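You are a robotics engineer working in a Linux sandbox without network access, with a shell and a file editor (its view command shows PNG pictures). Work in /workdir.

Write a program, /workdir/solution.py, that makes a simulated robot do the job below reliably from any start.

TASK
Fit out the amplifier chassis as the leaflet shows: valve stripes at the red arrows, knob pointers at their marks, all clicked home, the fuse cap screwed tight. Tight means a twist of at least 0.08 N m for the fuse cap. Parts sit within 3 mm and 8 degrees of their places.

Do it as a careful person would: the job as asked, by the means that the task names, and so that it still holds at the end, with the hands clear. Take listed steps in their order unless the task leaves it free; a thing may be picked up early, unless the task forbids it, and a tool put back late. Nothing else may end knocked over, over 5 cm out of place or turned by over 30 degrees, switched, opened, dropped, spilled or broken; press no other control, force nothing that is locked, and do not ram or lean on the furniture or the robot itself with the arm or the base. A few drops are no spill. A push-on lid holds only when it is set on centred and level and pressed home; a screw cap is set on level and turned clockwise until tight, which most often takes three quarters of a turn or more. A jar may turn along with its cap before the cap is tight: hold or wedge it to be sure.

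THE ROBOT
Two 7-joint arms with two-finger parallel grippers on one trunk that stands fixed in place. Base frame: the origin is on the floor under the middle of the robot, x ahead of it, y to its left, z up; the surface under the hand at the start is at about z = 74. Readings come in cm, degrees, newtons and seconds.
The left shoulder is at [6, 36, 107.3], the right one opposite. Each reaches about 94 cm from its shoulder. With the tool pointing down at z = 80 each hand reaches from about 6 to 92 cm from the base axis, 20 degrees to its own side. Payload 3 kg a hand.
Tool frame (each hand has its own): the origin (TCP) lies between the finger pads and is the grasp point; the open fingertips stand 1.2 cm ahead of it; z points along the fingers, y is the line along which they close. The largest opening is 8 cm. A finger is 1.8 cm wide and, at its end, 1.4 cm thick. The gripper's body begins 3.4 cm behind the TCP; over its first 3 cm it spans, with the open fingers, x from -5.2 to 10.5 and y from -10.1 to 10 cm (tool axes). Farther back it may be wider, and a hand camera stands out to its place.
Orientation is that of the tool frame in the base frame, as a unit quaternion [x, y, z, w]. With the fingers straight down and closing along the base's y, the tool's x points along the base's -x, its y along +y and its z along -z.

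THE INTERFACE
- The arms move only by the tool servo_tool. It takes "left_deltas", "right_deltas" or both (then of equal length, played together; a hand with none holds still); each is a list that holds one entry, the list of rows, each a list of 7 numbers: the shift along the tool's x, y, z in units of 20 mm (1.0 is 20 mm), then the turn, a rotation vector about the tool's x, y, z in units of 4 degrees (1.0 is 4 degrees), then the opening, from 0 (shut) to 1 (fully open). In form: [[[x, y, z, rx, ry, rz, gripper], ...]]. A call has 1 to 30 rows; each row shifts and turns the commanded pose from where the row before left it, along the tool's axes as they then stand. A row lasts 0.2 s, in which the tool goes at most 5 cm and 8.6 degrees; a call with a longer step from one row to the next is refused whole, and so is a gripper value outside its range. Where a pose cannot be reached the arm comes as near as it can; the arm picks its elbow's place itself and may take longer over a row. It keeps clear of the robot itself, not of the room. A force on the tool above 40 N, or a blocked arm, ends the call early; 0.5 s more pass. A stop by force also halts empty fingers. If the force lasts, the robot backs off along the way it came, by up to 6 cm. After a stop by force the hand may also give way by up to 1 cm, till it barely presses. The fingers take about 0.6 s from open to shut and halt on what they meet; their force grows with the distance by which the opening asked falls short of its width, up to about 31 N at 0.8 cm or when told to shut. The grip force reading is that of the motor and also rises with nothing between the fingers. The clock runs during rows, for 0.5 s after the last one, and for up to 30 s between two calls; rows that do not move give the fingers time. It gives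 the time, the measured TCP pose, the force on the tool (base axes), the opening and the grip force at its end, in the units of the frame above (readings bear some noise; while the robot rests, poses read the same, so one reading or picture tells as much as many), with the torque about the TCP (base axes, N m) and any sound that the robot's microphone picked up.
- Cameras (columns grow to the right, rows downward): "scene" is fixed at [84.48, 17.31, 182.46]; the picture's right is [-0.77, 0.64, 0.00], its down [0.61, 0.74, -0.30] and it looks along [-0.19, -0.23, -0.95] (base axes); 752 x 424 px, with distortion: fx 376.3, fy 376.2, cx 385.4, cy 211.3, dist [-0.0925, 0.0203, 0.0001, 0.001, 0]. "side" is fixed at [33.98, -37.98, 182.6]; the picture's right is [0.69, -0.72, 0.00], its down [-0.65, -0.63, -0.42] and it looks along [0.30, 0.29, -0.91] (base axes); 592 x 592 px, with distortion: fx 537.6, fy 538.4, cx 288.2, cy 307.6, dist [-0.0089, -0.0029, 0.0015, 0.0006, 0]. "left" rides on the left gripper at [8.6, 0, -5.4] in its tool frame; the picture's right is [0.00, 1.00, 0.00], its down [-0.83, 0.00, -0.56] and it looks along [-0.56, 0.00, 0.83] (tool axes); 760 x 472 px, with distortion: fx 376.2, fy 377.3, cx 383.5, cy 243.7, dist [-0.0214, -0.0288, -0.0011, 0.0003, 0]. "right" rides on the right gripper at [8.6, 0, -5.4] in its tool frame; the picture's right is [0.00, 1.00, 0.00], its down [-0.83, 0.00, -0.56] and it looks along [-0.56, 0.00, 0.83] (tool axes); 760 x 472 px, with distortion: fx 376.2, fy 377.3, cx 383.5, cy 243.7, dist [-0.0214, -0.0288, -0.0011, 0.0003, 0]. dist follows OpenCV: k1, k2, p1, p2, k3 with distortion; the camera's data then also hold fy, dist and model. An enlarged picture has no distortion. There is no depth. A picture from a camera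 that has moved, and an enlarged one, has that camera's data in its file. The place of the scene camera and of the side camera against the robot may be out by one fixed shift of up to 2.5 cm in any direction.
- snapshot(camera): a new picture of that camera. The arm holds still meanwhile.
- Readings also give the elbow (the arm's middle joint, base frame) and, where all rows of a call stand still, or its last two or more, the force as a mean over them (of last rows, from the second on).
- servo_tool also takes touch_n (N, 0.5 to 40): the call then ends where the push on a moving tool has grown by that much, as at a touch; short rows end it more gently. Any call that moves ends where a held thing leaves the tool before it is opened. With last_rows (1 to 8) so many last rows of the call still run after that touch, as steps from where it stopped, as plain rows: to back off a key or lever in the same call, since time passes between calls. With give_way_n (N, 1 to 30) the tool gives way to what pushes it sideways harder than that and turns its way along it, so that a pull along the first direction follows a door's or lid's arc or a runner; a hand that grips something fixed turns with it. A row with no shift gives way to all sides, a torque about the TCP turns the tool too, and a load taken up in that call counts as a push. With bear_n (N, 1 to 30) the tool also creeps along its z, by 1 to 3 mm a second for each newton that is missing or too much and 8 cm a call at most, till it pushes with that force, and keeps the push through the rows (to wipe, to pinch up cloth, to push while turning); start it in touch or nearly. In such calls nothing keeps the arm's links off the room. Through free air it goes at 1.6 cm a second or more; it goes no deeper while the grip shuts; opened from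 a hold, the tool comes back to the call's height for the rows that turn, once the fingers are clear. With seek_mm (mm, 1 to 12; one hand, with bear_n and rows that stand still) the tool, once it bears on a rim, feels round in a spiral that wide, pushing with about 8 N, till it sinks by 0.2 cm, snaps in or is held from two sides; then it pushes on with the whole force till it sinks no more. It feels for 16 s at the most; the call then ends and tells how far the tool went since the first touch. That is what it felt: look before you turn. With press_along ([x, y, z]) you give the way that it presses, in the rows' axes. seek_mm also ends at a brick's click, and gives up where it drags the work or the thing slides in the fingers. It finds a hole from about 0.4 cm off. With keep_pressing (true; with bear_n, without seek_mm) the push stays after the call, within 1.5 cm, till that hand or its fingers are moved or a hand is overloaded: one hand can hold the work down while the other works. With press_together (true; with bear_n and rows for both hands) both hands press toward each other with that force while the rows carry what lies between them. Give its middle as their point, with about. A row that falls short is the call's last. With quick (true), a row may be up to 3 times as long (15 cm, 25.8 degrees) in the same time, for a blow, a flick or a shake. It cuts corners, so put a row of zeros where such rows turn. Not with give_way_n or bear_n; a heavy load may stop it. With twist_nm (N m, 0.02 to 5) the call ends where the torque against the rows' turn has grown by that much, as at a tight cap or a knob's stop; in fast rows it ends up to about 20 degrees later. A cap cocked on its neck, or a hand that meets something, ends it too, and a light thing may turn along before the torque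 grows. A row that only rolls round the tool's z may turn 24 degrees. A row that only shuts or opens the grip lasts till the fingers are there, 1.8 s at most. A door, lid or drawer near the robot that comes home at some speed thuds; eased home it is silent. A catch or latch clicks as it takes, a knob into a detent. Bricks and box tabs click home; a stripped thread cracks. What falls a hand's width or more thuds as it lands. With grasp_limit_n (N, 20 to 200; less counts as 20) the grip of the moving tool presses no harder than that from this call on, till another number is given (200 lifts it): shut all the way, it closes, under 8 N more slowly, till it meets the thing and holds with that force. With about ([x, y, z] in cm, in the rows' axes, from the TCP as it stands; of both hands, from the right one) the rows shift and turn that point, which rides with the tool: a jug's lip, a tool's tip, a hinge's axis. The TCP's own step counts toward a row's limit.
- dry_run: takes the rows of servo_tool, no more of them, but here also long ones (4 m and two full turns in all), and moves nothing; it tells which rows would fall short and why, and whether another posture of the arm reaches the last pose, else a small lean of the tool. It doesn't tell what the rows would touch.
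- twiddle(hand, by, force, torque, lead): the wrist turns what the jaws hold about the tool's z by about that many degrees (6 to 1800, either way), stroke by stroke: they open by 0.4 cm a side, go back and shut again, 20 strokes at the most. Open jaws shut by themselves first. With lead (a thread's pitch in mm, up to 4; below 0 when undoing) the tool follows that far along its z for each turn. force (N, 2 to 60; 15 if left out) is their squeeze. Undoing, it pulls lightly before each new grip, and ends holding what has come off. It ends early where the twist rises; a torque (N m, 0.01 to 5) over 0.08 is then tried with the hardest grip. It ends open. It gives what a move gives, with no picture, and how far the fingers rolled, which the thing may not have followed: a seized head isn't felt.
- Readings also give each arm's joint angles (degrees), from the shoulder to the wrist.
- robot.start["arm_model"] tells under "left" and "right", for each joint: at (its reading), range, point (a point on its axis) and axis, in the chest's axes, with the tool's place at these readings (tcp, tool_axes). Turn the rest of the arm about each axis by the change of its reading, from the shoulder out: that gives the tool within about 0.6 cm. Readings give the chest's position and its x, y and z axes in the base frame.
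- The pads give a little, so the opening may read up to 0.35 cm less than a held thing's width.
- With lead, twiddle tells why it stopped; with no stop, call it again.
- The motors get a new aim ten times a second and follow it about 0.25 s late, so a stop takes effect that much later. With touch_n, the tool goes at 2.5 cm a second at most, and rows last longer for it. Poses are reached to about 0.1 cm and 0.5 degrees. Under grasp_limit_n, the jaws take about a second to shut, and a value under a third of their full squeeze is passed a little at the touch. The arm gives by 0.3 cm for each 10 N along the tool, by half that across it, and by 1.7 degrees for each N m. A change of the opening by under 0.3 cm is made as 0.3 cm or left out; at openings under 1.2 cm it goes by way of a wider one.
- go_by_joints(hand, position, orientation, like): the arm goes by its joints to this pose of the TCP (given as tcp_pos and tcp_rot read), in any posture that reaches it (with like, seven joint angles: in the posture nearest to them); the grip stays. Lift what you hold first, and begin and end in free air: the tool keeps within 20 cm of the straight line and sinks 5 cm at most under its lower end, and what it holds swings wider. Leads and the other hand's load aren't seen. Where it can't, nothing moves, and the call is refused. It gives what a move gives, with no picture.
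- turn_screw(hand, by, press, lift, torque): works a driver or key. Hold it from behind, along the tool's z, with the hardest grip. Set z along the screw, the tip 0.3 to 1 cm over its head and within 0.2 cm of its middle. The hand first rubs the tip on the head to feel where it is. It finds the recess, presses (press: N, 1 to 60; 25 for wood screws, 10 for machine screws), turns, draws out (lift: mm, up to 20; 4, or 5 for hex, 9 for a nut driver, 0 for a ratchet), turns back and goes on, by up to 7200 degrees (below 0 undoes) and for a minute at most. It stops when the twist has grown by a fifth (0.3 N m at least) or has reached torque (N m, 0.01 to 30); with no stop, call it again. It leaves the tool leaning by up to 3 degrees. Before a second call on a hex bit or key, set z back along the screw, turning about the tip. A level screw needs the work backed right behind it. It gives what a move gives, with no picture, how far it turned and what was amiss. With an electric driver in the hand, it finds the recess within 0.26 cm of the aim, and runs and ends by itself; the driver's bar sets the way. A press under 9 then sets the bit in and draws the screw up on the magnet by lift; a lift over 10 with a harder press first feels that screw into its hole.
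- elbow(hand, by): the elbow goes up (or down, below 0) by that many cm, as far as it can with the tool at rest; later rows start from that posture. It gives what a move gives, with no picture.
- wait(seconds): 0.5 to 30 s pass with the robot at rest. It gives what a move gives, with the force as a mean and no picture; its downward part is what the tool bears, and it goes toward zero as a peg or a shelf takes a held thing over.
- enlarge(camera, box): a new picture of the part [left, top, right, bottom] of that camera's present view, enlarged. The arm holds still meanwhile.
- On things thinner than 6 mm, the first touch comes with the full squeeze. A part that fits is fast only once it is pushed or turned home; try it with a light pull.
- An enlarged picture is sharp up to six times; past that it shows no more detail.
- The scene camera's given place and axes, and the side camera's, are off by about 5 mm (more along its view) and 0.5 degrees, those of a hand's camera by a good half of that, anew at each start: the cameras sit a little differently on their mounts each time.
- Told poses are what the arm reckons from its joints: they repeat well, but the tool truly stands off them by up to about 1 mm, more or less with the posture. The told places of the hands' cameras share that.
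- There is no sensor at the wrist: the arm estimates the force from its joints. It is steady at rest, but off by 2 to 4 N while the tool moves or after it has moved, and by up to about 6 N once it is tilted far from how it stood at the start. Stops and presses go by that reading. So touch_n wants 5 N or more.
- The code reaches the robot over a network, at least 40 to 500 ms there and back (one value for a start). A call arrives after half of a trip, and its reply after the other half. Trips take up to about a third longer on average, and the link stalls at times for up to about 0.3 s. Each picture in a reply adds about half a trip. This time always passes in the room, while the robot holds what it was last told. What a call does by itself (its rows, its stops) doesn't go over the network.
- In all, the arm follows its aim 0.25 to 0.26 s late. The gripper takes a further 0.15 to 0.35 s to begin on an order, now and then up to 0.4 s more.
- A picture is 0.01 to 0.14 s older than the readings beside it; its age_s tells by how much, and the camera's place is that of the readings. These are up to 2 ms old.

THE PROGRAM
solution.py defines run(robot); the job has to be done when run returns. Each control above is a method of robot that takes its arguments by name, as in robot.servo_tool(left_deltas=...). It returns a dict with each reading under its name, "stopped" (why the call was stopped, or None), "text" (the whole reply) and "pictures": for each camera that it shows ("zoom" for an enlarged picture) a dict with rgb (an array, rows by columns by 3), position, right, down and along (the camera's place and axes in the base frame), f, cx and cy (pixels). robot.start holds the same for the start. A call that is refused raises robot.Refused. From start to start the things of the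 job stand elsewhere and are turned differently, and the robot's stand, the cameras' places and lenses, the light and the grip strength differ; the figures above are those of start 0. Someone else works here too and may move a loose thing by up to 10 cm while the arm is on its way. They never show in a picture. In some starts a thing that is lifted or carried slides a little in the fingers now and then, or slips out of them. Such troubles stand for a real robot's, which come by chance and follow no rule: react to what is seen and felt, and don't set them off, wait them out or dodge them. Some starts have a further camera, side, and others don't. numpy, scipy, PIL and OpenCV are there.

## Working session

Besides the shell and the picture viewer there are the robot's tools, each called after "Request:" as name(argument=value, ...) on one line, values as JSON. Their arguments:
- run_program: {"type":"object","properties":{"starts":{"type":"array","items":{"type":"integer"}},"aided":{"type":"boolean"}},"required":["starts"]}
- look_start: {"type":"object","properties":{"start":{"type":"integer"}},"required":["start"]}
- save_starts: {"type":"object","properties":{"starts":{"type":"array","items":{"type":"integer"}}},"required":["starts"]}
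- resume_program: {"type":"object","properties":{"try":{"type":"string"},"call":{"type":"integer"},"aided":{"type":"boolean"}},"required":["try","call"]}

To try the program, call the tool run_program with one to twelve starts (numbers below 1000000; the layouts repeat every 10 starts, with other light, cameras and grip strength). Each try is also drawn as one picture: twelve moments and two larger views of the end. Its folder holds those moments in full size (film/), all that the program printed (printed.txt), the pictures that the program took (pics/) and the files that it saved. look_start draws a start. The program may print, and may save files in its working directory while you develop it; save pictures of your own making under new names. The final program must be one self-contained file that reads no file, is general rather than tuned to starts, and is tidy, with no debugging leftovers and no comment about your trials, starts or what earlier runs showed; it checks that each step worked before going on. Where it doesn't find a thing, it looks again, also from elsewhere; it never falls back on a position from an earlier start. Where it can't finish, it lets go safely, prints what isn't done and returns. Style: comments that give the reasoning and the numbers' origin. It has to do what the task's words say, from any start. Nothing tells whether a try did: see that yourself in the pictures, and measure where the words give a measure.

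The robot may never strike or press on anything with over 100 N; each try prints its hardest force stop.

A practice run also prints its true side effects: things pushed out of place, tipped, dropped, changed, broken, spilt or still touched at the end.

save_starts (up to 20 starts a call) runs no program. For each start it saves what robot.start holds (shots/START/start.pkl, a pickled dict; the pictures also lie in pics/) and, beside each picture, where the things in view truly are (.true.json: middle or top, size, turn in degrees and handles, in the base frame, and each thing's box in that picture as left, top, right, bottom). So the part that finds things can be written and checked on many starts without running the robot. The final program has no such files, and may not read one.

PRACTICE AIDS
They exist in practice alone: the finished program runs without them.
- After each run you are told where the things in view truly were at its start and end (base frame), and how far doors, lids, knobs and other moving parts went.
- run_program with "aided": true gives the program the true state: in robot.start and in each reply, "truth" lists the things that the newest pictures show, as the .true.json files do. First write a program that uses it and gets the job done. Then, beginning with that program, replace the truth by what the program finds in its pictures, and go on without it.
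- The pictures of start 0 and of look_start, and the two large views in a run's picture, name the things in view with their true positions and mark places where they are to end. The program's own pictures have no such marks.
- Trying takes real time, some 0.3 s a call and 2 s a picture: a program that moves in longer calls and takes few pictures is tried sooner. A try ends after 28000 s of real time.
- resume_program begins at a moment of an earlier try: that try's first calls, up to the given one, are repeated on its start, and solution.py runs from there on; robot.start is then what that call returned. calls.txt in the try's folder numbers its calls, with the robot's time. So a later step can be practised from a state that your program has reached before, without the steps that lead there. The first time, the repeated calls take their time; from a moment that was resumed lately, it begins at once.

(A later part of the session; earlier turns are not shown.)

```bash
cd /workdir && cat src/40_bench.py src/50_arm.py
```

```text
# ---------------------------------------------------------------------------------------------
# The bench: what stands where, as the pictures show it
# ---------------------------------------------------------------------------------------------

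SURE = 0.45                              # score from which a shape counts as seen


@dataclass(eq=False)
class Part:
    kind: Kind
    pose: np.ndarray = None
    seat: Seat = None        # where it is fitted
    fast: bool = False       # whether it has clicked home there, or is screwed tight
    marked: bool = False     # whether the pose's spin is that of its stripe or pointer

    @property
    def place(self):
        return place_of(self.pose)

    @property
    def tilt(self):
        return float(angle_between(axis_of(self.pose), UP))


def raise_to(heights, outline, top):
    """Raise a height map to top inside the convex hull of the outline's points."""
    mask = np.zeros(MAP_SIZE, np.uint8)
    hull = cv2.convexHull(np.rint((outline[:, 1::-1] - CORNER[::-1]) / CELL * 16).astype(np.int32))
    cv2.fillConvexPoly(mask, hull, 1, shift=4)
    np.maximum(heights, top, out=heights, where=mask > 0, casting="unsafe")


def raise_over(heights, kind, pose):
    """Raise a height map to the upper side of a part."""
    points = carry(pose, kind.skin)
    np.maximum.at(heights, cells_of(points), points[:, 2].astype(np.float32))


def crosses(point, eye, box):
    """Whether the line of sight to a point passes through an upright box, or close by it."""
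    outline = cv2.convexHull(box[:, :2].astype(np.float32))
    return any(z < box[:, 2].max() + 1.5 and cv2.pointPolygonTest(outline, (x, y), True) > -1.5 for x, y, z in np.linspace(point, eye, 20))


def search(views, shape, poses, spots, step, keep, axis=2, floor=None):
    """The best poses of a shape from a coarse search; the poses are tried at and around each spot.

    With a height map as floor, places under it are left out.
    """
    offsets = grid(np.arange(-3, 4), np.arange(-3, 4), [0]) * step
    found, scores = [], []
    for spot in spots:
        near = [view for view in views if view.covers(frame(place=spot), shape)]
        table = sweep(near, shape, shifted(poses, spot), offsets)
        if floor is not None:
            table *= spot[2] + poses[:, 2, 3:] > floor[cells_of(spot + offsets)]
        which, where = np.unravel_index(np.argsort(-table, axis=None)[:60], table.shape)
        found.append(shifted(poses[which], spot + offsets[where]))
        scores.append(table[which, where])
    found, scores = np.concatenate(found), np.concatenate(scores)
    return found[distinct(found, scores, keep, 1.7 * step, axis=axis)]


def best_fit(views, shape, guesses, prior, reaches, tolerance=0.12):
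    """The pose that fits best after refining each guess, and its score."""
    poses = refine(views, shape, guesses, prior, reaches)
    scores = agreement(views, shape, poses, tolerance)
    return poses[scores.argmax()], scores.max()


def polish(views, kind, pose):
    """Refine from many starts around a pose, whose spin is kept: a part may lean, or a shadow may have caught the fit."""
    scatter = np.random.default_rng(0).normal(size=(24, 6)) * np.r_[0.25, 0.25, 0.3, np.radians([13.0, 13.0, 9.0])]
    scatter[0] = 0.0
    axes, before = pose[:3, :3], 0.3
    for share in (1.0, -1.0, 0.7, -0.7, 0.5):
        pose, score = best_fit(views, kind.shape, moved(pose, share * scatter), doubt(0.5, 20.0), (0.35, 0.25, 0.15, 0.12))
        if score < before + 0.015:
            break
        before = score
    return frame(turn(swing(axes[:, 2], axis_of(pose))) @ axes, place_of(pose))


def ink_of(view, kind):
    """A picture in which a part's mark is bright: a white mark is so in all three colours, a black one dark in all."""
    return np.log(view.rgb.min(2) + np.float32(20)) if kind.ink > 0 else -np.log(view.rgb.max(2) + np.float32(20))


def pointer_skew(view, kind, pose):
    """The angle from a pose's x to the pointer near it, or None.  The bar's own direction is good to 0.6 degrees."""
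    along, across = np.linspace(0.25, 0.9, 8), np.linspace(-0.4, 0.4, 41)
    values = sample(ink_of(view, kind), view.project(carry(pose, grid(along, across, [kind.length / 2])))).reshape(8, -1)
    peak, plain = values.max(1, keepdims=True), np.median(values, axis=1, keepdims=True)
    weights = np.maximum(values - (peak + plain) / 2, 1e-9)
    middles = weights @ across / weights.sum(1)
    bar = np.polyfit(along, middles, 1)
    straight = np.std(middles - np.polyval(bar, along)) < 0.008
    return np.degrees(np.arctan(bar[0])) if straight and np.min(peak - plain) > 0.25 and abs(bar[1]) < 0.15 else None


def read_mark(views, kind, pose):
    """The pose spun so that its x points at the stripe or pointer, or None if that doesn't show."""
    angles = np.arange(0.0, 360.0, 2.0)
    if kind.mark == "pointer":  # (height, radius, share of the axis in the face's normal) of hoops that cross the mark
        hoops, aside = [(kind.length, radius, 1.0) for radius in (0.5, 0.65, 0.8, 0.92)], 0.24
    else:
        hoops, aside = [(z, 1.6, 0.0) for z in (1.6, 1.95, 2.3, 2.65, 2.95)], 0.4
    total, count = np.zeros((2, len(angles)))
    for view in views:
        own = refine([view], kind.shape, pose[None], doubt(0.1, 0.5, pose[:3, :3]), (0.25, 0.15, 0.1))[0]
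        ink = ink_of(view, kind)
        for z, radius, share in hoops:
            points = carry(own, radius * heading(angles) + (z - kind.length / 2) * UP)
            normals = (share * UP + (1 - share) * heading(angles)) @ own[:3, :3].T
            weight = np.clip(5 * dot(normals, unit(place_of(view.camera) - points)) - 0.5, 0.0, 1.0) * view.shows(points)
            values, step = sample(ink, view.project(points)), int(np.degrees(aside / radius) / 2)
            total += weight * np.minimum(values - np.maximum(np.roll(values, step), np.roll(values, -step)), 0.8).clip(-0.1)
            count += weight
    ridge = ndimage.gaussian_filter1d(total / (count + 1.5), 2.0, mode="wrap")
    if ridge.max() < 0.2:
        return None
    peak = np.maximum(ridge - 0.4 * ridge.max(), 0.0) * (np.abs(wrap(angles - angles[ridge.argmax()])) < 20)
    pose = pose @ frame(yawed(bearing(peak @ heading(angles))))
    if kind.mark == "stripe":
        return pose
    skews = [skew for view in views if (skew := pointer_skew(view, kind, pose)) is not None]
    return pose @ frame(yawed(np.median(skews))) if skews else None


def find_chassis(views, middle):
    """The chassis' rough pose from wide pictures of the table around a point on it, or None."""
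    spots = middle + grid(np.arange(-21, 22, 7), np.arange(-35, 36, 7), [MAT_HEIGHT + CHASSIS_HEIGHT])
    guesses = search(views, CHASSIS_OUTLINE, frame(yawed(np.arange(0.0, 360.0, 5.0))), spots, 1.0, 6, axis=0)
    pose, score = best_fit(views, CHASSIS_OUTLINE, guesses, doubt((2, 2, 1), (0.1, 0.1, 5)), (1.2, 0.8, 0.5, 0.3), 0.25)
    return pose if score > SURE + 0.1 else None


def sight_chassis(view, chassis):
    """The chassis' pose as one close picture has it, or None if it isn't about where it is thought to be."""
    wire = CHASSIS.wire[view.shows(carry(chassis, CHASSIS.wire[:, :3]))]
    if len(wire) < 30:  # too little of it shows to tell
        return chassis
    # Its rings come in pairs 0.3 cm apart, so the fit has to begin within half of that.
    starts = shifted(chassis, grid(*[np.linspace(-0.5, 0.5, 6)] * 2, [0.0]))
    pose, score = best_fit([view], Flat([wire]), starts, doubt((0.3, 0.3, 0.04), (0.05, 0.05, 0.3)), (0.2, 0.15, 0.12, 0.12, 0.1, 0.1), 0.08)
    return pose if score > SURE else None


def fit_held(view, kind, guess):
    """The pose of a part in the fingers.

    One picture tells little about its depth, so the guess counts for much; but it may have slid down or been pushed up.
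    """
    slides = np.r_[0.0, np.linspace(-0.9, 1.8, 10)]
    poses = refine([view], kind.shape, shifted(guess, np.outer(slides, -UP)), doubt((0.04, 0.1, 0.04), 0.4, view.tool[:3, :3]), (0.2, 0.12, 0.08))
    pose = poses[np.argmax(agreement([view], kind.shape, poses) + 0.12 * (slides == 0.0))]
    if kind.mark == "pointer":  # a knob has flats, which the pads turn to themselves
        return pose @ frame(yawed(pointer_skew(view, kind, pose) or 0.0))
    return pose


def adjoint(pose, about):
    """Turns a small move of a pose, in its own axes, into the same move about a point, in the base's."""
    matrix = np.kron(np.eye(2), pose[:3, :3])
    matrix[:3, 3:] = np.cross(pose[:3, :3].T, about - place_of(pose)).T
    return matrix


def calibrate(views, chassis, arms):
    """Fit the chassis' pose together with how each camera sits on its mount, and each one's white."""
    total = np.zeros(6 + 6 * len(arms))
    prior = linalg.block_diag(doubt(5.0, (0.05, 0.05, 10.0)), *[doubt((0.25, 0.25, 0.5), 0.3)] * len(arms))
    slop = np.linalg.inv(doubt(0.06, 0.08))  # the tool stands off its told pose anew in each picture
    for reach in (1.0, 0.7, 0.5, 0.35, 0.25, 0.15, 0.12, 0.12):
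        matrix, vector = prior.copy(), -prior @ total
        for view in views:
            own, pull = (a[0] for a in view.pulls(CHASSIS, chassis[None], reach))
            lever = adjoint(view.tool, place_of(chassis))
            soft = np.linalg.inv(np.eye(6) + own @ lever @ slop @ lever.T)
            chain = np.hstack([np.eye(6)] + [-adjoint(view.camera, place_of(chassis)) * (arm is view.arm) for arm in arms])
            matrix += chain.T @ soft @ own @ chain
            vector += chain.T @ soft @ pull
        step = np.linalg.solve(matrix, vector)
        total += step
        chassis = moved(chassis, step[:6])
        for arm, change in zip(arms, step[6:].reshape(-1, 6)):
            arm.mount = arm.mount @ moved(np.eye(4), change)
    bare = carry(chassis, grid([-4.5, 1.5], np.arange(-2, 15, 2), [0]))  # plain grey metal
    for arm in arms:
        rgb = np.concatenate([sample(v.rgb, v.project(bare))[v.shows(bare)] for v in views if v.arm is arm]) + 1.0
        rgb = rgb[rgb.max(1) <= max(245, np.median(rgb.max(1)))]
        arm.white = np.median(rgb / rgb[:, 1:2], axis=0)
    return chassis


def rests(kind):
    """The ways in which a part can rest on a level top at the origin."""
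    lying = heading(np.arange(0.0, 360.0, 12.0 if kind.length > 3.0 else 30.0))
    axes = np.array([*[UP] * kind.stands, *[-UP] * kind.topsy, *lying])
    return frame(turn(swing(UP, axes)), np.outer(np.where(axes[:, 2] == 0, kind.radius, kind.length / 2), UP))


def leans(kind):
    """The ways in which a part can lean on something with its foot near the origin, as it may after a fall."""
    axes = turn(np.concatenate([tilt * heading(np.arange(0.0, 360.0, 24.0)) for tilt in (25.0, 45.0, 65.0)]))
    return frame(axes, np.outer(kind.length / 2 * axes[:, 2, 2] + 0.3 * kind.radius, UP))


class Bench:
    def __init__(self, chassis):
        self.chassis = chassis
        self.ground = np.full(MAP_SIZE, self.table, np.float32)  # the table and the mat on it
        self.fixed = self.ground.copy()                          # with the leaflet and the cloth
        self.bare = np.zeros(MAP_SIZE, bool)                     # where a part may be put down
        self.holders, self.leaflet, self.parts = [], None, []
        self.failures = []                                       # poses of the tool at which a grasp went wrong

    # ---- the fixed things

    @property
    def table(self):
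        return self.chassis[2, 3] - CHASSIS_HEIGHT - MAT_HEIGHT

    def move_chassis(self, pose):
        for part in self.parts:
            if part.seat:
                part.pose = pose @ np.linalg.inv(self.chassis) @ part.pose
        self.chassis = pose

    def plan_view(self, views, colour, height):
        """The share of a colour at each cell of the maps, over all the pictures that show it."""
        points = np.c_[CORNER + CELL * grid(range(0, MAP_SIZE[0], 2), range(0, MAP_SIZE[1], 2)), np.full(np.prod(MAP_SIZE) // 4, height)]
        total, count = np.zeros((2, len(points)), np.float32)
        for view in views:
            seen = view.shows(points)
            total[seen] += sample(view.paints[COLOURS.index(colour)].astype(np.float32), view.project(points[seen]) / 2)
            count += seen
        return np.kron((total / np.maximum(count, 1)).reshape(np.array(MAP_SIZE) // 2), np.ones((2, 2), np.float32))

    @staticmethod
    def blobs(mask, least):
        """The cells of each patch in a mask that covers at least that many square cm."""
        mask = cv2.morphologyEx(mask.astype(np.uint8), cv2.MORPH_OPEN, np.ones((5, 5), np.uint8))
        count, labels, stats, _ = cv2.connectedComponentsWithStats(mask)
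        return [np.argwhere(labels == k) for k in range(1, count) if stats[k, cv2.CC_STAT_AREA] * CELL ** 2 >= least]

    def find_furniture(self, views):
        top = self.table + MAT_HEIGHT
        self.ground[:] = self.table
        mat = np.concatenate(self.blobs(self.plan_view(views, "mat", top) > 0.5, 60.0) + [np.zeros((0, 2), int)])
        outline = carry(self.chassis, corners((-10, 10), (-16, 16), [-CHASSIS_HEIGHT]))
        middle, size, angle = cv2.minAreaRect(np.concatenate([CORNER + CELL * mat, outline[:, :2]]).astype(np.float32))
        x, y = np.outer(size, [-0.5, 0.5])
        pose = refine(views, Flat([rectangle(x, y, 0.0)]), frame(yawed(angle), [[*middle, top]]), doubt((1, 1, 0.02), (0.01, 0.01, 1)))[0]
        raise_to(self.ground, carry(pose, corners(x, y, [0.0])), top)
        self.fixed = self.ground.copy()

        spots = place_of(self.chassis) * [1, 1, 0] + grid(np.arange(7, 29, 7), np.arange(-49, 50, 7), [self.table])
        guesses = search(views, LEAFLET, frame(yawed(np.arange(-30.0, 31.0, 3.0))), spots, 1.0, 12, axis=0)
        pose, score = best_fit(views, LEAFLET, guesses, doubt((2, 2, 0.3), (0.1, 1, 3)), (1.2, 0.8, 0.5, 0.3), 0.3)
        if score > SURE:
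            self.leaflet = carry(pose, LEAFLET_CORNERS)
            for share in np.linspace(0.0, 1.0, 30):  # steps over the sheet, and its prop behind it
                foot = self.leaflet[:2] + max(share - 0.04, -0.02) * (self.leaflet[:1:-1] - self.leaflet[:2])
                raise_to(self.fixed, np.r_[foot, self.leaflet[2:] + 8.0 * pose[:3, 0]], np.interp(share, [0, 1], self.leaflet[1:3, 2]))
        views = self.without_chassis(views)

        for cloth in self.blobs(self.plan_view(views, "yellow", self.table + 1.0) > 0.4, 25.0):
            mask = np.zeros(MAP_SIZE, np.uint8)
            mask[tuple(cloth.T)] = 1
            inward = CELL * cv2.distanceTransform(cv2.morphologyEx(mask, cv2.MORPH_CLOSE, np.ones((15, 15))), cv2.DIST_L2, 3)
            self.fixed = np.maximum(self.fixed, self.table + np.minimum(0.8 * inward, 4.5))  # its folds pile up inwards
        self.bare = self.plan_view(views, "mat", top) + self.plan_view(views, "grey", self.table) * (1 - self.plan_view(views, "dark", self.table)) > 0.6
        self.find_holders(views)

    def find_holders(self, views):
        mat = self.table + MAT_HEIGHT
< truncated lines 280-383 >
....pose(self.chassis)) - part.place) < 0.9), None)
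        part.fast = part.fast and part.seat is not None

    def find_anew(self, views, middle, span):
        """Find the loose parts in an area: in the holes and where they were, then anywhere at rest, then leaning."""
        def inside(pose):
            return np.all(np.abs(place_of(pose) - middle)[:2] < span)

        before, self.parts = self.parts, [part for part in self.parts if part.seat or not inside(part.pose)]
        wanted, floor = [seat.kind for seat in SEATS], self.supports(fittings=True)
        for part in self.parts:
            wanted.remove(part.kind)
        for view in views:
            view.floor = floor
            for part in self.parts:
                view.hide(part.kind.hull(part.pose))
        around, likely = self.without_chassis(views), {}
        for kind in dict.fromkeys(wanted):
            if poses := list(filter(inside, self.holes(kind) + [part.pose for part in before if part.kind is kind])):
                poses = refine(around, kind.shape, np.array(poses), doubt(0.15, 2.0), (0.3, 0.2, 0.12))
                likely[kind] = poses[self.possible(kind, poses)]
        self.parts += self.claim(around, wanted, likely, SURE + 0.2)  # what is less clear has to hold its own against the search
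        for ways, least in ((rests, SURE), (leans, SURE + 0.05)):
            self.parts += self.claim(around, wanted, self.guess(around, wanted, ways, middle, span, False, likely), least)
            # The chassis' sockets and clamps look much like parts.
            self.parts += self.claim(views, wanted, self.guess(views, wanted, ways, middle, span, True, {}), least + 0.15)

    def guess(self, views, wanted, ways, middle, span, on_chassis, guesses):
        """Add to the guessed poses of each wanted kind by searching an area, on the chassis or around it."""
        if not wanted:
            return guesses
        spots, evidence = self.busy_spots(views, middle, span, on_chassis)
        floor = np.maximum(self.supports(), self.fixed)
        for kind in dict.fromkeys(wanted):
            near = spots[(evidence[:, 0] > 0.03) & (evidence[:, 1 + int(kind.shape.spots[0, 0])] > 0.01)]
            if len(near):
                poses = search(views, kind.shape, ways(kind), near, 0.6, 15 + 15 * wanted.count(kind), floor=floor)
                poses = refine(views, kind.shape, poses, doubt((0.5, 0.5, 0.15), 10.0))
                poses = poses[self.possible(kind, poses)]
                scores = agreement(views, kind.shape, poses)
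                best = [k for k in distinct(poses, scores, 2 + wanted.count(kind)) if scores[k] > 0.3]
                poses = np.reshape([polish(views, kind, poses[k]) for k in best], (-1, 4, 4))
                guesses[kind] = np.concatenate([poses[self.possible(kind, poses)], guesses.get(kind, poses[:0])])
        return guesses

    def claim(self, views, wanted, guesses, least):
        """Take the best guesses one by one off the wanted list; each is then struck from the pictures."""
        guesses = {kind: poses for kind, poses in guesses.items() if kind in wanted}
        scores = {kind: np.append(agreement(views, kind.shape, poses), 0.0) for kind, poses in guesses.items()}
        found = []
        while kinds := [kind for kind in wanted if kind in scores and scores[kind].max() > least]:
            # A large shape that fits explains more of the pictures than a small one that fits as well.
            kind = max(kinds, key=lambda k: (scores[k].max() - 0.3) * np.sqrt(k.length * k.radius))
            part = Part(kind)
            self.put(part, self.settle(views, kind, guesses[kind][scores[kind].argmax()]))
            found.append(part)
            wanted.remove(kind)
            for view in views:
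                view.hide(part.place + 1.1 * (kind.hull(part.pose) - part.place))
            for other, poses in guesses.items():
                gap = norm(place_of(poses) - part.place)
                scores[other][np.flatnonzero(gap < kind.radius)] = 0.0
                near = np.flatnonzero((gap < 12.0) & (scores[other][:-1] > 0.7*least))
                scores[other][near] = agreement(views, other.shape, poses[near])
        return found


# ---------------------------------------------------------------------------------------------
# An arm with its hand and camera
# ---------------------------------------------------------------------------------------------

class Mishap(Exception):
    """A step didn't work out.  With a place, things there may not be as they were thought to be."""

    def __init__(self, why, place=None):
        super().__init__(why)
        self.place = place


class Lost(Mishap):
    """A part isn't where, or as, it was thought to be."""

    def __init__(self, part, why):
        super().__init__(f"the {part.kind.name} {why}", part.place)
        part.seat, part.fast = None, False


class Moved(Mishap):
    """The chassis has been moved."""


class Missing(Mishap):
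    """No part of a kind that is needed has been found."""


class Stuck(Mishap):
    """The hands can't get at a part."""


def finger_points():
    """The skin of the finger on the +y side, from its pad; it thickens towards the hand."""
    points = []
    for z in (1.2, 0.7, 0.1, -0.6, -1.4, -2.3, -3.2):
        thick = np.interp(z, [-2.3, 1.2], [2.6, 1.4])
        points += [grid([-0.95, 0.95], [0.0, thick / 2, thick], [z]), grid([-0.32, 0.32], [0.0, thick], [z])]
    return np.concatenate(points)


def body_points():
    """The skin of the gripper's body, the box on its back, the camera with its bracket and the wrist."""
    across = np.linspace(-10.1, 10.1, 17)
    points = [grid([-2.1, -0.7, 0.7, 2.1], across, [-3.4]), grid([-5.2, -3.8], [-1.7, 0.0, 1.7], [-4.9, -6.6, -8.3])]
    points += [grid([-half, half], across, [z]) for z, half in ((-4.8, 2.3), (-6.3, 2.5), (-8.0, 2.8), (-10.0, 3.2))]
    points += [grid([x], [-2.2, -0.7, 0.7, 2.2], [z]) for x, z in
               ((4.5, -8.6), (6.0, -7.8), (7.6, -6.6), (8.6, -5.6), (9.7, -5.2), (10.6, -6.2), (11.3, -7.3), (9.5, -9.0))]
    return np.concatenate(points + [circle(0, 0, z, 4.7, 14)[:, :3] for z in (-11.0, -13.5, -16.0)])


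FINGER, BODY = finger_points(), body_points()
BOWL = np.concatenate([circle(0, 0, -np.cos(a), np.sin(a), n)[:, :3] for a, n in ((0.0, 1), (0.6, 7), (1.2, 11))])


def fingers(openings):
    """The skins of both fingers in the tool's frame, for one opening or for each of several."""
    one = FINGER + np.multiply.outer(openings, [0.0, 0.5, 0.0])[..., None, :]
    return np.concatenate([one, one * [1, -1, 1]], axis=-2)


class Arm:
    def __init__(self, robot, side):
        self.robot, self.side, self.reply = robot, side, robot.start
        self.sign = 1.0 if side == "left" else -1.0
        self.shoulder = np.add(robot.start["chest position"], robot.start["arm_model"][side]["point"][0])
        camera = robot.start["pictures"][side]
        told = frame(np.transpose([camera[k] for k in ("right", "down", "along")]), camera["position"])
        self.lens = np.linalg.inv(self.tool) @ told
        self.f, self.centre = camera["f"], np.array([camera["cx"], camera["cy"]])
        self.size = np.array(camera["rgb"].shape[1::-1])
        self.mount, self.white = np.eye(4), np.ones(3)  # the camera's errors; calibrate() sets them
        self.aperture = 8.0                             # the opening asked
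        self.load, self.hold = None, None               # the part in the fingers, and its pose in the tool's frame
        self.touched = None                             # the part that it took last
        self.home = frame(DOWN, self.shoulder + [32.0, 12.0 * self.sign, 0.0])  # clear of the other arm's work

    @property
    def tool(self):
        return frame(Rotation.from_quat(self.reply[self.side + "_tcp_rot"]).as_matrix(), self.reply[self.side + "_tcp_pos"])

    @property
    def opening(self):
        return self.reply[self.side + "_opening"]

    @property
    def wound(self):
        """Whether joints 1 and 3, which line up when the upper arm is upright, have turned far against each other."""
        return abs(self.reply[self.side + "_joint angles"][2]) > 80.0

    def is_at(self, pose):
        error = np.linalg.inv(pose) @ self.tool
        return norm(place_of(error)) < 0.25 and np.degrees(Rotation.from_matrix(error[:3, :3]).magnitude()) < 1.5

    # ---- what it can reach

    def posture(self, poses):
        """The strain (infinite out of reach) and the skin of the wrist for these poses of the tool.

        The lengths and ranges are those of robot.start["arm_model"]: upper arm 32.66, forearm 39.28
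        with a kink of 12.1 degrees, and the last joint's axis 8.8 from the wrist, 20.7 behind the
        TCP.  The elbow is taken to stand upright over the line from shoulder to wrist.
        """
        along, x = axis_of(poses), poses[..., :3, 0]
        flange = place_of(poses) - 20.7 * along
        forearm = unit(flange - self.shoulder)
        for _ in range(8):
            back = unit(dot(forearm, along)[..., None] * along - forearm)
            wrist = flange + 8.8 * back
            reach, out = norm(wrist - self.shoulder), unit((wrist - self.shoulder) * [1, 1, 0])
            bend = np.arccos(np.clip((reach ** 2 + 39.28 ** 2 - 32.66 ** 2) / (2 * reach * 39.28), -1, 1))
            pitch = (np.arccos((wrist - self.shoulder)[..., 2] / reach) + bend + np.radians(12.1))[..., None]
            forearm = np.sin(pitch) * out + np.cos(pitch) * UP
        left = np.cross(along, back)
        roll, flex = angle_between(left, np.cross(UP, out)), angle_between(forearm, along)
        twist = wrap(self.sign * np.degrees(np.arctan2(-dot(np.cross(back, x), along), dot(back, x))) + 45.0)
        # Each of these runs from 0, where it is easy, to 1 at a limit that leaves some room to spare.
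        strains = np.stack([(reach - 66.0) / 5.8, (32.0 - reach) / 8.0, (roll - 50.0) / 50.0, (35.0 - flex) / 20.0,
                            (flex - 130.0) / 30.0, (np.abs(twist) - 110.0) / 40.0,
                            (-self.sign * poses[..., 1, 3] - 8.0) / 16.0]).clip(0.0)
        strain = np.where(strains.max(0) < 1.0, np.square(strains).sum(0), np.inf)
        joints = np.stack([wrist, wrist + 8.0 * left, wrist + 7.0 * left - 11.0 * forearm, flange], axis=-2)
        return strain, (joints[..., None, :] + 5.8 * BOWL).reshape(joints.shape[:-2] + (-1, 3))

    def between(self, start, goal, stride):
        """Poses from one to another, turning the way round that the last joint's range allows."""
        ends = []
        for pose in (start, goal):
            lean = swing(-UP, axis_of(pose))
            yaw = bearing((turn(-lean) @ pose[:3, :3] @ DOWN)[:, 0])
            middle = bearing(place_of(pose) - self.shoulder) - 45.0 * self.sign
            ends.append(np.r_[place_of(pose), lean, middle + wrap(yaw - middle)])
        way = ends[1] - ends[0]
        degrees = min(8.0, 3.0 * stride)  # a row may turn by 8.6 degrees
        steps = np.linspace(*ends, int(max(norm(way[:3]) / stride, (norm(way[3:6]) + abs(way[6])) / degrees)) + 2)
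        return frame(turn(steps[:, 3:6]) @ yawed(steps[:, 6]) @ DOWN, steps[:, :3])

    # ---- moving

    def follow(self, poses, **how):
        """Go through these poses from the first one on.  Tells why the arm stopped early, if it did."""
        steps = np.linalg.inv(poses[:-1]) @ poses[1:]
        rows = np.c_[place_of(steps) / 2.0, Rotation.from_matrix(steps[:, :3, :3]).as_rotvec(degrees=True) / 4.0,
                     np.full(len(steps), self.aperture / 8.0)]
        for first in range(0, len(rows), 30):
            self.reply = self.robot.servo_tool(**{self.side + "_deltas": [rows[first:first + 30].tolist()]}, **how)
            self.listen()
            self.check_load()
            if self.reply["stopped"]:
                break
        return self.reply["stopped"]

    def listen(self):
        """A part snaps as it goes home, and pops if it comes loose again."""
        sounds = re.findall("snap|pop", " ".join(re.findall("heard.*", self.reply["text"])))
        if sounds and self.touched:
            self.touched.fast = sounds[-1] == "snap"

    def check_load(self):
        if self.load and (self.opening < self.load.kind.radius or "left the tool" in (self.reply["stopped"] or "")):
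            part, self.load = self.load, None
            part.pose = self.tool @ self.hold
            raise Lost(part, "slipped out of the fingers")

    def glide(self, goal, stride=3.0, **how):
        return self.follow(self.between(self.tool, goal, stride), **how)

    def push(self, goal, force):
        """Go on in short rows until the push has grown by that much.

        If it never does, the arm may be left bent like a spring; that is taken out again.
        """
        if not self.glide(goal, 0.11, touch_n=force):
            self.follow(self.between(goal, self.tool, 0.5))

    def unwind(self):
        """Rise well above the bench and go home by the joints, into the posture of the start."""
        self.glide(shifted(self.tool, max(102.0 - self.tool[2, 3], 0.0) * UP), 2.0)
        for _ in range(2):
            try:
                self.reply = self.robot.go_by_joints(hand=self.side, position=place_of(self.home).tolist(),
                                                     orientation=Rotation.from_matrix(self.home[:3, :3]).as_quat().tolist(),
                                                     like=self.robot.start[self.side + "_joint angles"])
                return self.check_load()
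            except self.robot.Refused:
                self.glide(self.home)

    def grip(self, aperture):
        self.aperture = aperture
        self.follow(np.array([self.tool] * 2))

    # ---- looking

    def viewpoints(self, target, azimuth, slant, distance):
        """Poses of the tool from which the camera looks at a point along these headings and slants."""
        axes = yawed(azimuth) @ turn(np.outer(20.0 - slant, [0, 1, 0])) @ DOWN  # 20 degrees in, the fingers are out of the way
        ray = heading(azimuth) * np.sin(np.radians(slant))[:, None] - np.outer(np.cos(np.radians(slant)), UP)
        return frame(axes, target - distance[:, None] * ray - axes @ place_of(self.lens))

    def picture(self, target, width):
        """An enlarged picture that is about that many cm wide at a point."""
        x, y, depth = carry(np.linalg.inv(self.tool @ self.lens), [target])[0]
        half = self.size / 2 * np.clip(width * self.f / depth / self.size[0], 1 / 6, 1)
        middle = np.clip(self.centre + self.f * np.array([x, y]) / depth, half, self.size - half)
        reply = self.robot.enlarge(camera=self.side, box=[int(v) for v in np.r_[middle - half, middle + half]])
        view = View(reply["pictures"]["zoom"], self, target)
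        for finger in np.split(fingers(self.opening + 0.1), 2):
            view.hide(carry(view.tool, finger * [1.15, 1.0, 1.0] + 0.1 * UP))
        return view
```

```bash
cd /workdir && sed -n 275,390p src/40_bench.py
```

```text
        self.bare = self.plan_view(views, "mat", top) + self.plan_view(views, "grey", self.table) * (1 - self.plan_view(views, "dark", self.table)) > 0.6
        self.find_holders(views)

    def find_holders(self, views):
        mat = self.table + MAT_HEIGHT
        self.holders, left, fits = [], list(HOLDERS), []
        wood = cv2.morphologyEx(self.plan_view(views, "wood", mat + HOLDERS[-1].height), cv2.MORPH_CLOSE, np.ones((7, 7)))
        for blob in self.blobs(wood > 0.4, 4.0):
            for holder in HOLDERS:
                spot = np.r_[CORNER + CELL * blob.mean(0), mat + holder.height]
                guesses = search(views, holder.shape, frame(yawed(np.arange(0.0, 180.0, 4.0))), [spot], 0.7, 4, axis=0)
                fits.append((*best_fit(views, holder.shape, guesses, doubt((1, 1, 0.02), (0.01, 0.01, 5)), (0.5, 0.3, 0.2, 0.12)), holder))
        for pose, score, holder in sorted(fits, key=lambda fit: -fit[1]):
            if score > SURE and holder in left and all(norm(place_of(pose) - place_of(other)) > 4.0 for _, other in self.holders):
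                self.holders.append((holder, pose))
                left.remove(holder)

    def without_chassis(self, views):
        views = [view.copy() for view in views]
        for view in views:
            view.hide(carry(self.chassis, corners((-10.1, 10.1), (-16.1, 16.1), [0.0])))
            view.hide(carry(self.chassis, corners(*TRANSFORMER)))
        return views

    def mask(self, view, part=None):
        """Strike from a picture what stands in front of a part, or of the chassis' top."""
        eye = place_of(view.camera)
        view.floor = self.supports(fittings=True)
        limit = norm((part.place - eye)[:2]) if part and not view.arm.load else np.inf
        for other in self.parts:
            if other is not part and norm((other.place - eye)[:2]) < limit - 0.5:
                view.hide(other.kind.hull(other.pose))
        for box in (corners(*TRANSFORMER), corners((-10, 10), (-16, 16), (-CHASSIS_HEIGHT, 0.0))):
            box = carry(self.chassis, box)
            if not part or view.arm.load:
                view.hide(box)
                break
            if part.place[2] < box[:, 2].max() and crosses(part.place, eye, box):
                view.hide(box)

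    def supports(self, fittings=False):
        """Heights of the level tops that a part can lie on, and if asked of all else on the chassis."""
        heights = self.ground.copy()
        for holder, pose in self.holders:
            raise_to(heights, carry(pose, corners((-0.5, 0.5), (-0.5, 0.5), [0]) * [holder.width, holder.length, 0]), pose[2, 3])
        raise_to(heights, carry(self.chassis, corners((-10, 10), (-16, 16), [0])), self.chassis[2, 3])
        if fittings:
            raise_to(heights, carry(self.chassis, corners(*TRANSFORMER)), self.chassis[2, 3] + TRANSFORMER[2][1])
            for spots, radius, height in FITTINGS:
                for spot in spots:
                    raise_to(heights, carry(self.chassis, circle(*spot, 0.0, radius)[:, :3]), self.chassis[2, 3] + height)
        return heights

    def holes(self, kind):
        """The poses of a part of this kind in each hole that takes it."""
        return [pose @ frame(place=[0.0, y, kind.length / 2 - kind.sunk])
                for holder, pose in self.holders if kind in holder.takes for y in holder.holes]

    # ---- the loose parts

    def busy_spots(self, views, middle, span, on_chassis):
        """Points on a grid, at each height of support there, with the edges and colours seen near them."""
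        supports = self.supports()
        spots = middle * [1, 1, 0] + grid(*(np.arange(-s, s + 0.1, 4.2) for s in span), [0])
        patch = grid(np.linspace(-2.7, 2.7, 10), np.linspace(-2.7, 2.7, 10), [0])
        spots = np.array([spot + level * UP for spot in spots for level in np.unique(supports[cells_of(spot + 0.8 * patch)])
                          if self.fixed[cells_of(spot + patch)].min() < level + 2.0 and (level > self.table + 4.0) == on_chassis]).reshape(-1, 3)
        points = spots[:, None] + patch + 1.2 * UP
        total, count = np.zeros((len(spots), 1 + len(COLOURS))), np.zeros((len(spots), 1))
        for view in views:
            seen = view.shows(points)
            pixels = view.project(points) / 2
            # A part shows edges in many directions; the rim of the mat or of a rack in few.
            maps = [np.sort(view.layers[:8], axis=0)[4], *view.layers[8:]]
            total += np.transpose([((sample(layer, pixels) > 128) * seen).sum(1) for layer in maps])
            count += seen.sum(1, keepdims=True)
        return spots, total / (count + 30)

    def possible(self, kind, poses):
        """False for poses in which a part would be inside its support or hang in the air."""
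        supports, hull = self.supports(), kind.hull(poses)
        borne = (hull[..., 2] - supports[cells_of(hull)]).min(-1) < 0.7
        under = np.maximum(supports, self.fixed)[cells_of(place_of(poses))]
        return borne & (place_of(poses)[:, 2] > under + 0.5 * min(kind.radius, 0.4))

    def settle(self, views, kind, pose):
        """The nearest pose at rest on a level top, in a hole or on a seat, unless the pictures speak against it."""
        hull = kind.hull(pose)
        level = min(np.unique(self.supports()[cells_of(hull)]), key=lambda height: abs(height - hull[:, 2].min()))
        along = axis_of(pose)
        if abs(along[2]) > 0.7:
            rest = frame(turn(swing(along, UP * np.sign(along[2]))) @ pose[:3, :3], [*pose[:2, 3], level + kind.length / 2])
            homes = self.holes(kind) + [seat.pose(self.chassis) for seat in SEATS if seat.kind is kind]
            rest[:3, 3] = next((place_of(home) for home in homes if norm(place_of(home) - place_of(pose)) < 0.7), rest[:3, 3])
            prior = doubt((0.3, 0.3, 0.01), 0.1)
        else:
            rest = frame(turn(swing(along, along * [1, 1, 0])) @ pose[:3, :3], [*pose[:2, 3], level + kind.radius])
            prior = doubt((0.3, 0.3, 0.05), (1.5, 1.5, 10.0))
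        if abs(rest[2, 3] - pose[2, 3]) > 0.5:
            return pose
        rest = refine(views, kind.shape, rest[None], prior, (0.25, 0.15, 0.12, 0.12))[0]
        at_rest, free = agreement(views, kind.shape, np.array([rest, pose]))
        return rest if at_rest > free - 0.06 else pose

    def put(self, part, pose):
        """Note a part's pose, and with it the seat that the part is at, if any."""
        part.pose = pose
        part.seat = next((seat for seat in SEATS if seat.kind is part.kind and part.tilt < 15.0
                          and norm(place_of(seat.pose(self.chassis)) - part.place) < 0.9), None)
        part.fast = part.fast and part.seat is not None

    def find_anew(self, views, middle, span):
        """Find the loose parts in an area: in the holes and where they were, then anywhere at rest, then leaning."""
        def inside(pose):
            return np.all(np.abs(place_of(pose) - middle)[:2] < span)
```

```bash
cd /workdir && cat src/60_plan.py
```

```text
# ---------------------------------------------------------------------------------------------
# Planning.  The hand comes to each part and leaves it straight up and down, so a height map of
# the bench tells which poses are free.
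# ---------------------------------------------------------------------------------------------

SPINS = np.arange(0.0, 360.0, 10.0)
MARGINS = (0.12, 0.5, 0.9, 1.4, 2.0)                # room kept around things, from tight to ample
CRAMP = np.array([np.inf, 6.0, 2.5, 1.0, 0.0])      # the cost of having none, the least, ... of that room
DETOUR = 8.0                                        # the cost of putting a part down on the way
AWKWARD = 10.0                                      # the cost from which it may pay to roll a part before taking it
EASY = np.array([52.0, 0.0, 74.0])                  # a point that both hands reach in nearly any pose
ASTRIDE = 0.65                                      # the fingers are this many of its radii higher while they roll it


@dataclass
class Grasps:
    """All the ways to take a kind of part."""
    poses: np.ndarray        # of the tool in the part's frame, by spin about its axis and by grasp
    widths: np.ndarray
    openings: np.ndarray     # of the fingers as they come and go
    costs: np.ndarray
    risks: np.ndarray        # costs for each cm that the part is carried


@lru_cache(maxsize=None)
def grasps_of(kind):
    """The fingers close across the part, pitched from its top (0) to its foot (180), or on its ends."""
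    found = []
    pitches = np.r_[np.arange(0.0, 61.0, 7.5), np.arange(75.0, 166.0, 15.0)]
    line_of_touch = np.arange(kind.body[-1][0], kind.length - 0.5 * bool(kind.shape.dome), 0.05)
    for pitch, station in itertools.product(np.r_[pitches, -pitches[1:], 180.0], kind.stations):
        if abs(pitch) > 90.0 and kind.topsy:
            station = kind.length - station
        axes, radius = turn([0.0, pitch, 0.0]) @ DOWN, kind.body[-1][2]
        cos, sin = np.abs(heading(pitch)[:2])
        # The bite is how far the axis passes ahead of the TCP.  For a lying part it follows from
        # how far the pad's leading corner (0.95 aside, 1.2 ahead) may dig past the axis.
        digs = np.array([radius - 0.2, 0.3] + [0.08, -0.1] * bool(cos < 0.01) if sin > 0.4 else [])
        for bite in np.unique(np.r_[0.0, 0.5, 1.2 - (digs - 0.95 * cos) / max(sin, 0.4)].clip(0.0).round(2)):
            tcp = station * UP - bite * axes[:, 2]
            x, _, z = ((np.outer(line_of_touch, UP) - tcp) @ axes).T
            touch = 0.05 * np.sum((np.abs(x) < 0.95) & (z > -0.7) & (z < (1.35 if cos < 0.01 else 1.25)))
            dig = (1.2 - bite) * sin + 0.95 * cos
            if touch >= min(0.7, 1.2 * radius):
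                cost = 2.5 * max(1.9 - touch, 0.0) + 12.0 * max(0.6 - dig, 0.0) + 0.4 * bite
                # At the limit of reach it takes finer steps of spin to get at a lying part.
                found += [(frame(yawed(spin)) @ frame(axes, tcp - kind.length / 2 * UP), 2 * radius, cost, 0.04 + max(0.3 - dig, 0.0))
                          for spin in ((0.0, 3.3, 6.7) if dig < 0.1 else (0.0,))]
    if 3.0 < kind.length < 7.0 and kind.radius > 0.5:
        # Taken by its ends it still holds when the pads come somewhat askew or off its middle.
        ways = [(skew, roll, 0.0) for skew in (0.0, 10.0, -10.0, 18.0, -18.0) for roll in (0.0, 6.0, -6.0)]
        ways += [(skew, 0.0, aside) for skew in (0.0, 7.0, -7.0) for aside in (0.45, -0.45)]
        for side, (skew, roll, aside), bite in itertools.product((90.0, -90.0), ways, (0.3, 0.6)):
            axes = turn([0.0, 90.0, 0.0]) @ DOWN @ yawed(side + skew) @ turn([roll, 0.0, 0.0])
            cost = 4.0 + bite + 0.03 * skew ** 2 + 0.2 * abs(roll) + 4.0 * abs(aside)
            found.append((frame(axes, axes @ [aside, 0.0, -bite]), kind.length, cost, 0.04))
    poses, widths, costs, risks = (np.array(column * 2) for column in zip(*found))
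    snug = np.arange(len(poses)) >= len(found)  # each grasp with 1 cm to spare on each side, and with 0.4
    return Grasps(frame(yawed(SPINS))[:, None] @ poses, widths, np.minimum(widths + np.where(snug, 0.8, 2.0), 8.0), costs + 1.5 * snug, risks)


class Room:
    """The free space over the bench, with one part left out: the one that is to be moved."""

    def __init__(self, bench, *without):
        self.bench, self.heights = bench, np.maximum(bench.fixed, bench.supports(fittings=True))
        for part in bench.parts:
            if part not in without:
                raise_over(self.heights, part.kind, part.pose)
        things = (self.heights > bench.ground + 0.05).astype(np.float32)
        discs = [cv2.getStructuringElement(cv2.MORPH_ELLIPSE, (2 * round(margin / CELL) + 1,) * 2) for margin in MARGINS]
        self.grown = np.dstack([cv2.dilate(self.heights + 0.4 * (margin - 0.2) * things, disc) + 0.04 for margin, disc in zip(MARGINS, discs)])
        # If nothing else will do, a fingertip may come down until it touches a holder.
        self.grown[..., 0] -= 0.25 * np.any([np.abs(self.grown[..., 0] - pose[2, 3]) < 0.1 for _, pose in bench.holders], axis=0)

    def cramp(self, points, rank, itself):
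        """How many of the margins each set of points keeps; the body's rank is one above the fingers'."""
        cells, z = cells_of(points), points[..., 2]
        room = np.min(z[..., None] - self.grown[..., rank:rank + 4][cells], axis=-2)
        return np.sum(room > rank * np.array([0.1, 0.4, 0.7, 1.0]), axis=-1) * np.all(itself[cells] < z - 0.4 * rank, axis=-1)

    def costs(self, arms, tools, openings, kind=None, pose=None):
        """For each arm the cost of each pose of the tool, around a part of some kind at some pose."""
        itself = np.zeros(MAP_SIZE, np.float32)
        if kind:
            raise_over(itself, kind, pose)
        shape, openings = tools.shape[:-2], np.broadcast_to(openings, tools.shape[:-2]).ravel()
        tools = tools.reshape(-1, 4, 4).astype(np.float32)
        lean, roll = angle_between(axis_of(tools), -UP), np.abs(angle_between(tools[:, :3, 1], UP) - 90.0)
        live = np.flatnonzero((lean < 61.0) & (roll < 31.0))
        kept = self.cramp(carry(tools[live], fingers(openings[live]).astype(np.float32)), 0, itself)
        live, kept = live[kept > 0], kept[kept > 0]
        kept = np.minimum(kept, self.cramp(carry(tools[live], BODY.astype(np.float32)), 1, itself))
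        live, kept = live[kept > 0], kept[kept > 0]
        costs = np.full((len(arms), len(tools)), np.inf)
        for row, arm in zip(costs, arms) if len(live) else ():
            strain, wrist = arm.posture(tools[live])
            strain = np.maximum(strain, arm.posture(shifted(tools[live], 7.0 * UP))[0])
            row[live] = CRAMP[np.minimum(kept, self.cramp(wrist, 1, itself))] + 3.0 * strain + (lean[live] / 30.0) ** 2 + (roll[live] / 10.0) ** 2
        return costs.reshape((len(arms),) + shape)

    def table(self, arms, kind, pose):
        """The costs by arm, spin and grasp for taking a part at a pose, or for leaving it there."""
        grasps = grasps_of(kind)
        tools = pose @ grasps.poses
        costs = self.costs(arms, tools, grasps.openings, kind, pose) + grasps.costs / 2
        for failure in self.bench.failures:  # what went wrong once is likely to do so again
            unlike = norm(place_of(tools) - place_of(failure)) + angle_between(axis_of(tools), axis_of(failure)) / 10.0
            costs += DETOUR * np.exp(-unlike ** 2) * dot(tools[..., :3, 1], failure[:3, 1]) ** 8
        return costs

    def shortfall(self, arm, tools, load=True):
        """By how much each pose of the tool lies too low for a passage with what the hand holds."""
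        points = np.r_[fingers(arm.opening), fingers(max(arm.aperture, arm.opening)), BODY]
        if arm.load and load:
            points = np.r_[points, arm.load.kind.hull(arm.hold)]
        points = np.concatenate([carry(tools, points), arm.posture(tools)[1]], axis=-2)
        return (self.grown[..., -1][cells_of(points)] + 1.0 - points[..., 2]).max(-1)

    def hidden(self, points, eyes):
        """For each eye the share of these points that something hides from it."""
        rays = points[:, None] + unit(eyes[:, None] - points)[:, :, None] * np.arange(1.0, 14.0)[:, None]
        return np.mean(np.any(rays[..., 2] < self.heights[cells_of(rays)], axis=-1), axis=-1)

    def route(self, arm, goal):
        """Straight up, across as low as is safe (a part that slips then falls least), and straight down."""
        direct = arm.between(arm.tool, goal, 1.0)
        needed = direct[:, 2, 3] + self.shortfall(arm, direct).clip(0.0)
        needed = ndimage.maximum_filter1d(needed, 7)  # the arm lags and so cuts corners
        ridge = np.minimum(np.maximum.accumulate(needed), np.maximum.accumulate(needed[::-1])[::-1])
        ridge = np.max(ridge[:, None] - 0.7 * np.abs(np.subtract.outer(*[np.arange(len(ridge))] * 2)), axis=0)
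        across = shifted(direct, np.outer(ridge - direct[:, 2, 3], UP))
        across = across[np.unique(np.r_[0:len(across):2, len(across) - 1])]
        return np.concatenate([arm.between(direct[0], across[0], 2.0), across, arm.between(across[-1], goal, 2.0)])

    def open_spots(self, places, shunned=None):
        """Open spots on the bare, level table or mat: near these places, and where both arms reach well.

        They lie out of a hand's way from a shunned place.
        """
        bench, anchors = self.bench, [*places, *(EASY + [0.0, y, 0.0] for y in (0.0, 20.0, -20.0))]
        free = CELL * cv2.distanceTransform(((self.heights <= bench.ground) & bench.bare).astype(np.uint8), cv2.DIST_L2, 3)
        level = cv2.morphologyEx(bench.ground, cv2.MORPH_GRADIENT, np.ones((25, 25))) == 0
        cells = np.argwhere(level & (free > 4.0))
        spots = np.c_[CORNER + CELL * cells, bench.ground[tuple(cells.T)]]
        merit, chosen = np.minimum(free[tuple(cells.T)], 11.0), []
        if shunned is not None:
            merit = merit - 40.0 * (norm(spots - shunned) < 16.0)
        for anchor in anchors if len(spots) else ():
            chosen.append(spots[np.argmax(merit - 0.35 * norm((spots - anchor)[:, :2]))])
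            merit = merit - 20.0 * (norm(spots - chosen[-1]) < 5.0)
        return chosen

    def rest_for(self, arm):
        """The best pose in which an arm can leave what it holds, as it holds it; None if there is none."""
        kind, pose = arm.load.kind, arm.tool @ arm.hold
        along, goals = axis_of(pose), []
        ways = [(unit(along * [1, 1, 0] + 1e-6), kind.radius), (UP, kind.length / 2)] + [(-UP, kind.length / 2)] * kind.topsy
        for spot, (axis, height) in itertools.product(self.open_spots([place_of(pose)] * 2), ways):
            goals.append(frame(turn(swing(along, axis)) @ pose[:3, :3], spot + height * UP))
        choices = []
        for goal in goals:
            spun = frame(yawed(SPINS) @ goal[:3, :3], place_of(goal))
            costs = self.costs([arm], spun @ np.linalg.inv(arm.hold), min(arm.opening + 2.0, 8.0))[0]
            choices.append((costs.min() + 0.1 * norm(place_of(goal) - place_of(pose)), spun[costs.argmin()]))
        cost, goal = min(choices, key=lambda choice: choice[0], default=(np.inf, None))
        return goal if np.isfinite(cost) else None


@dataclass
class Move:
    """An arm takes a part with the tool at one pose and lets go of it with the tool at another."""
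    cost: float
    arm: Arm
    pose: np.ndarray         # of the part as it is taken
    roll: np.ndarray         # the way that the open fingers have to roll it before that
    start: np.ndarray
    end: np.ndarray
    width: float
    opening: float
    seat: Seat = None        # None where the part is only put down


class Planner:
    """Finds the next move that brings a part nearer to its seat."""

    def __init__(self, bench, arms, part, seat, *ignored):
        self.arms, self.part, self.kind, self.seat = arms, part, part.kind, seat
        self.room, self.grasps = Room(bench, part, *ignored), grasps_of(part.kind)
        self.pose, self.roll, self.shunned = part.pose, np.zeros(3), None
        if part.tilt > 45.0:  # spin its frame so that some grasps come from straight above
            self.pose = part.pose @ frame(yawed(bearing(part.pose[2, :3])))
        self.keyed = bool(self.kind.mark) and part.marked and part.tilt <= 45.0
        self.taking = self.room.table(arms, self.kind, self.pose)
        if part.tilt > 45.0 and self.taking.min() > AWKWARD:
            rolls = np.outer(np.outer([1, -1], np.arange(0.6, 2.8, 0.3)), unit(np.cross(axis_of(part.pose), UP)))
            self.taking, self.roll = min([(self.taking, self.roll), *((self.rolled(roll), roll) for roll in rolls)], key=lambda way: way[0].min())
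            self.pose = shifted(self.pose, self.roll)

    def rolled(self, roll):
        """The costs of taking a lying part where the open fingers, astride its upper half, can roll it."""
        pose = shifted(self.pose, roll)
        hull = self.kind.hull(pose)
        if np.any(self.room.heights[cells_of(hull)] > hull[:, 2] + 0.2):
            return self.taking + np.inf
        astride = shifted(self.pose @ self.grasps.poses, ASTRIDE * self.kind.radius * UP)
        costs = np.maximum(self.room.table(self.arms, self.kind, pose), self.room.costs(self.arms, astride, self.grasps.openings))
        return np.where(self.grasps.widths != self.kind.length, costs + 3.0 + norm(roll), np.inf)

    def effort(self):
        """A rough cost, for choosing among parts of one kind."""
        return self.taking.min() + DETOUR * (self.part.tilt > 6.0)

    @cached_property
    def seating(self):
        pose = self.seat.pose(self.room.bench.chassis)
        costs = self.room.table(self.arms, self.kind, pose)
        eyes = place_of(pose @ self.grasps.poses @ self.arms[0].lens) + 2.5 * UP  # the camera should see the part on its way in
        costs += 5.0 * self.room.hidden(carry(pose, [self.kind.length / 2 * UP]), eyes.reshape(-1, 3)).reshape(costs.shape[1:])
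        lean = angle_between(axis_of(self.grasps.poses[0]), -UP)
        if self.kind is FUSE_CAP:  # it is screwed on about the tool's own axis, to and fro by 50 degrees
            return ndimage.maximum_filter1d(np.where(lean < 1.0, costs, np.inf), 11, axis=1, mode="wrap")
        return costs + (lean / 12.0) ** 2

    @cached_property
    def spots(self):
        return self.room.open_spots([self.part.place, place_of(self.seat.pose(self.room.bench.chassis))], self.shunned)

    @cached_property
    def stands(self):
        """The part upright on each open spot, with the costs there."""
        poses = [frame(place=spot + self.kind.length / 2 * UP) for spot in self.spots if self.kind.stands]
        return [(pose, self.room.table(self.arms, self.kind, pose)) for pose in poses]

    def move(self, pose, leaving, later, seat=None):
        """The best move to a pose.  later: the cost of the rest, for each spin that the part may get there."""
        spins = range(len(SPINS)) if np.ndim(later) else [0]
        going = self.taking + self.grasps.risks * norm(place_of(pose) - self.part.place)
        totals = np.array([going + np.roll(leaving, -k, axis=1) + np.ravel(later)[k] for k in spins], np.float32)
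        k, arm, spin, grasp = np.unravel_index(totals.argmin(), totals.shape)
        start, end = self.pose @ self.grasps.poses[spin, grasp], pose @ self.grasps.poses[(spin + k) % len(SPINS), grasp]
        return Move(totals.min(), self.arms[arm], shifted(self.part.pose, self.roll),
                    self.roll, start, end, self.grasps.widths[grasp], self.grasps.openings[grasp], seat)

    def home(self):
        """Straight to the seat.  A part that lies or leans is not known well enough for that."""
        if self.part.tilt > 6.0 and self.kind.stands or self.kind.mark and not self.keyed:
            return []
        return [self.move(self.seat.pose(self.room.bench.chassis), self.seating, 0.0 if self.keyed else np.zeros(len(SPINS)), self.seat)]

    def upright(self):
        """To stand on an open spot from which either arm can take it to the seat."""
        moves = []
        for pose, costs in self.stands:
            later = np.array([np.min(np.roll(costs, -k, axis=1) + self.seating) for k in range(len(SPINS))])
            later = later if self.keyed else np.full(len(SPINS), later.min())
            moves.append(self.move(pose, costs, DETOUR + later + 0.04 * norm(place_of(pose) - place_of(self.seat.pose(self.room.bench.chassis)))))
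        return moves

    def lying(self):
        """To lie on an open spot, turned so that it can be stood up from there."""
        onward = np.min([costs.min(1) for _, costs in self.stands] or [self.seating.min(1)], axis=0)
        moves = []
        for spot, along in itertools.product(self.spots[::2], heading(np.arange(0.0, 360.0, 60.0))):
            pose = frame(np.transpose([UP, np.cross(along, UP), along]), spot + self.kind.radius * UP)
            costs = self.room.table(self.arms, self.kind, pose)
            moves.append(self.move(pose, costs, np.full(len(SPINS), 2 * DETOUR + 5.0 + np.min(costs.min(1) + onward))))
        return moves

    def away_from(self, place):
        self.shunned = place
        return self.best(self.upright, self.lying)

    def best(self, *stages):
        """The cheapest move, or None.  Detours are only worked out where they may pay."""
        moves = []
        for rank, stage in enumerate(stages or (self.home, self.upright, self.lying)):
            if np.isfinite(self.taking.min()) and all(move.cost > rank * DETOUR + self.taking.min() + 4.0 for move in moves):
                moves += [move for move in stage() if np.isfinite(move.cost)]
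        return min(moves, key=lambda move: move.cost, default=None)
```

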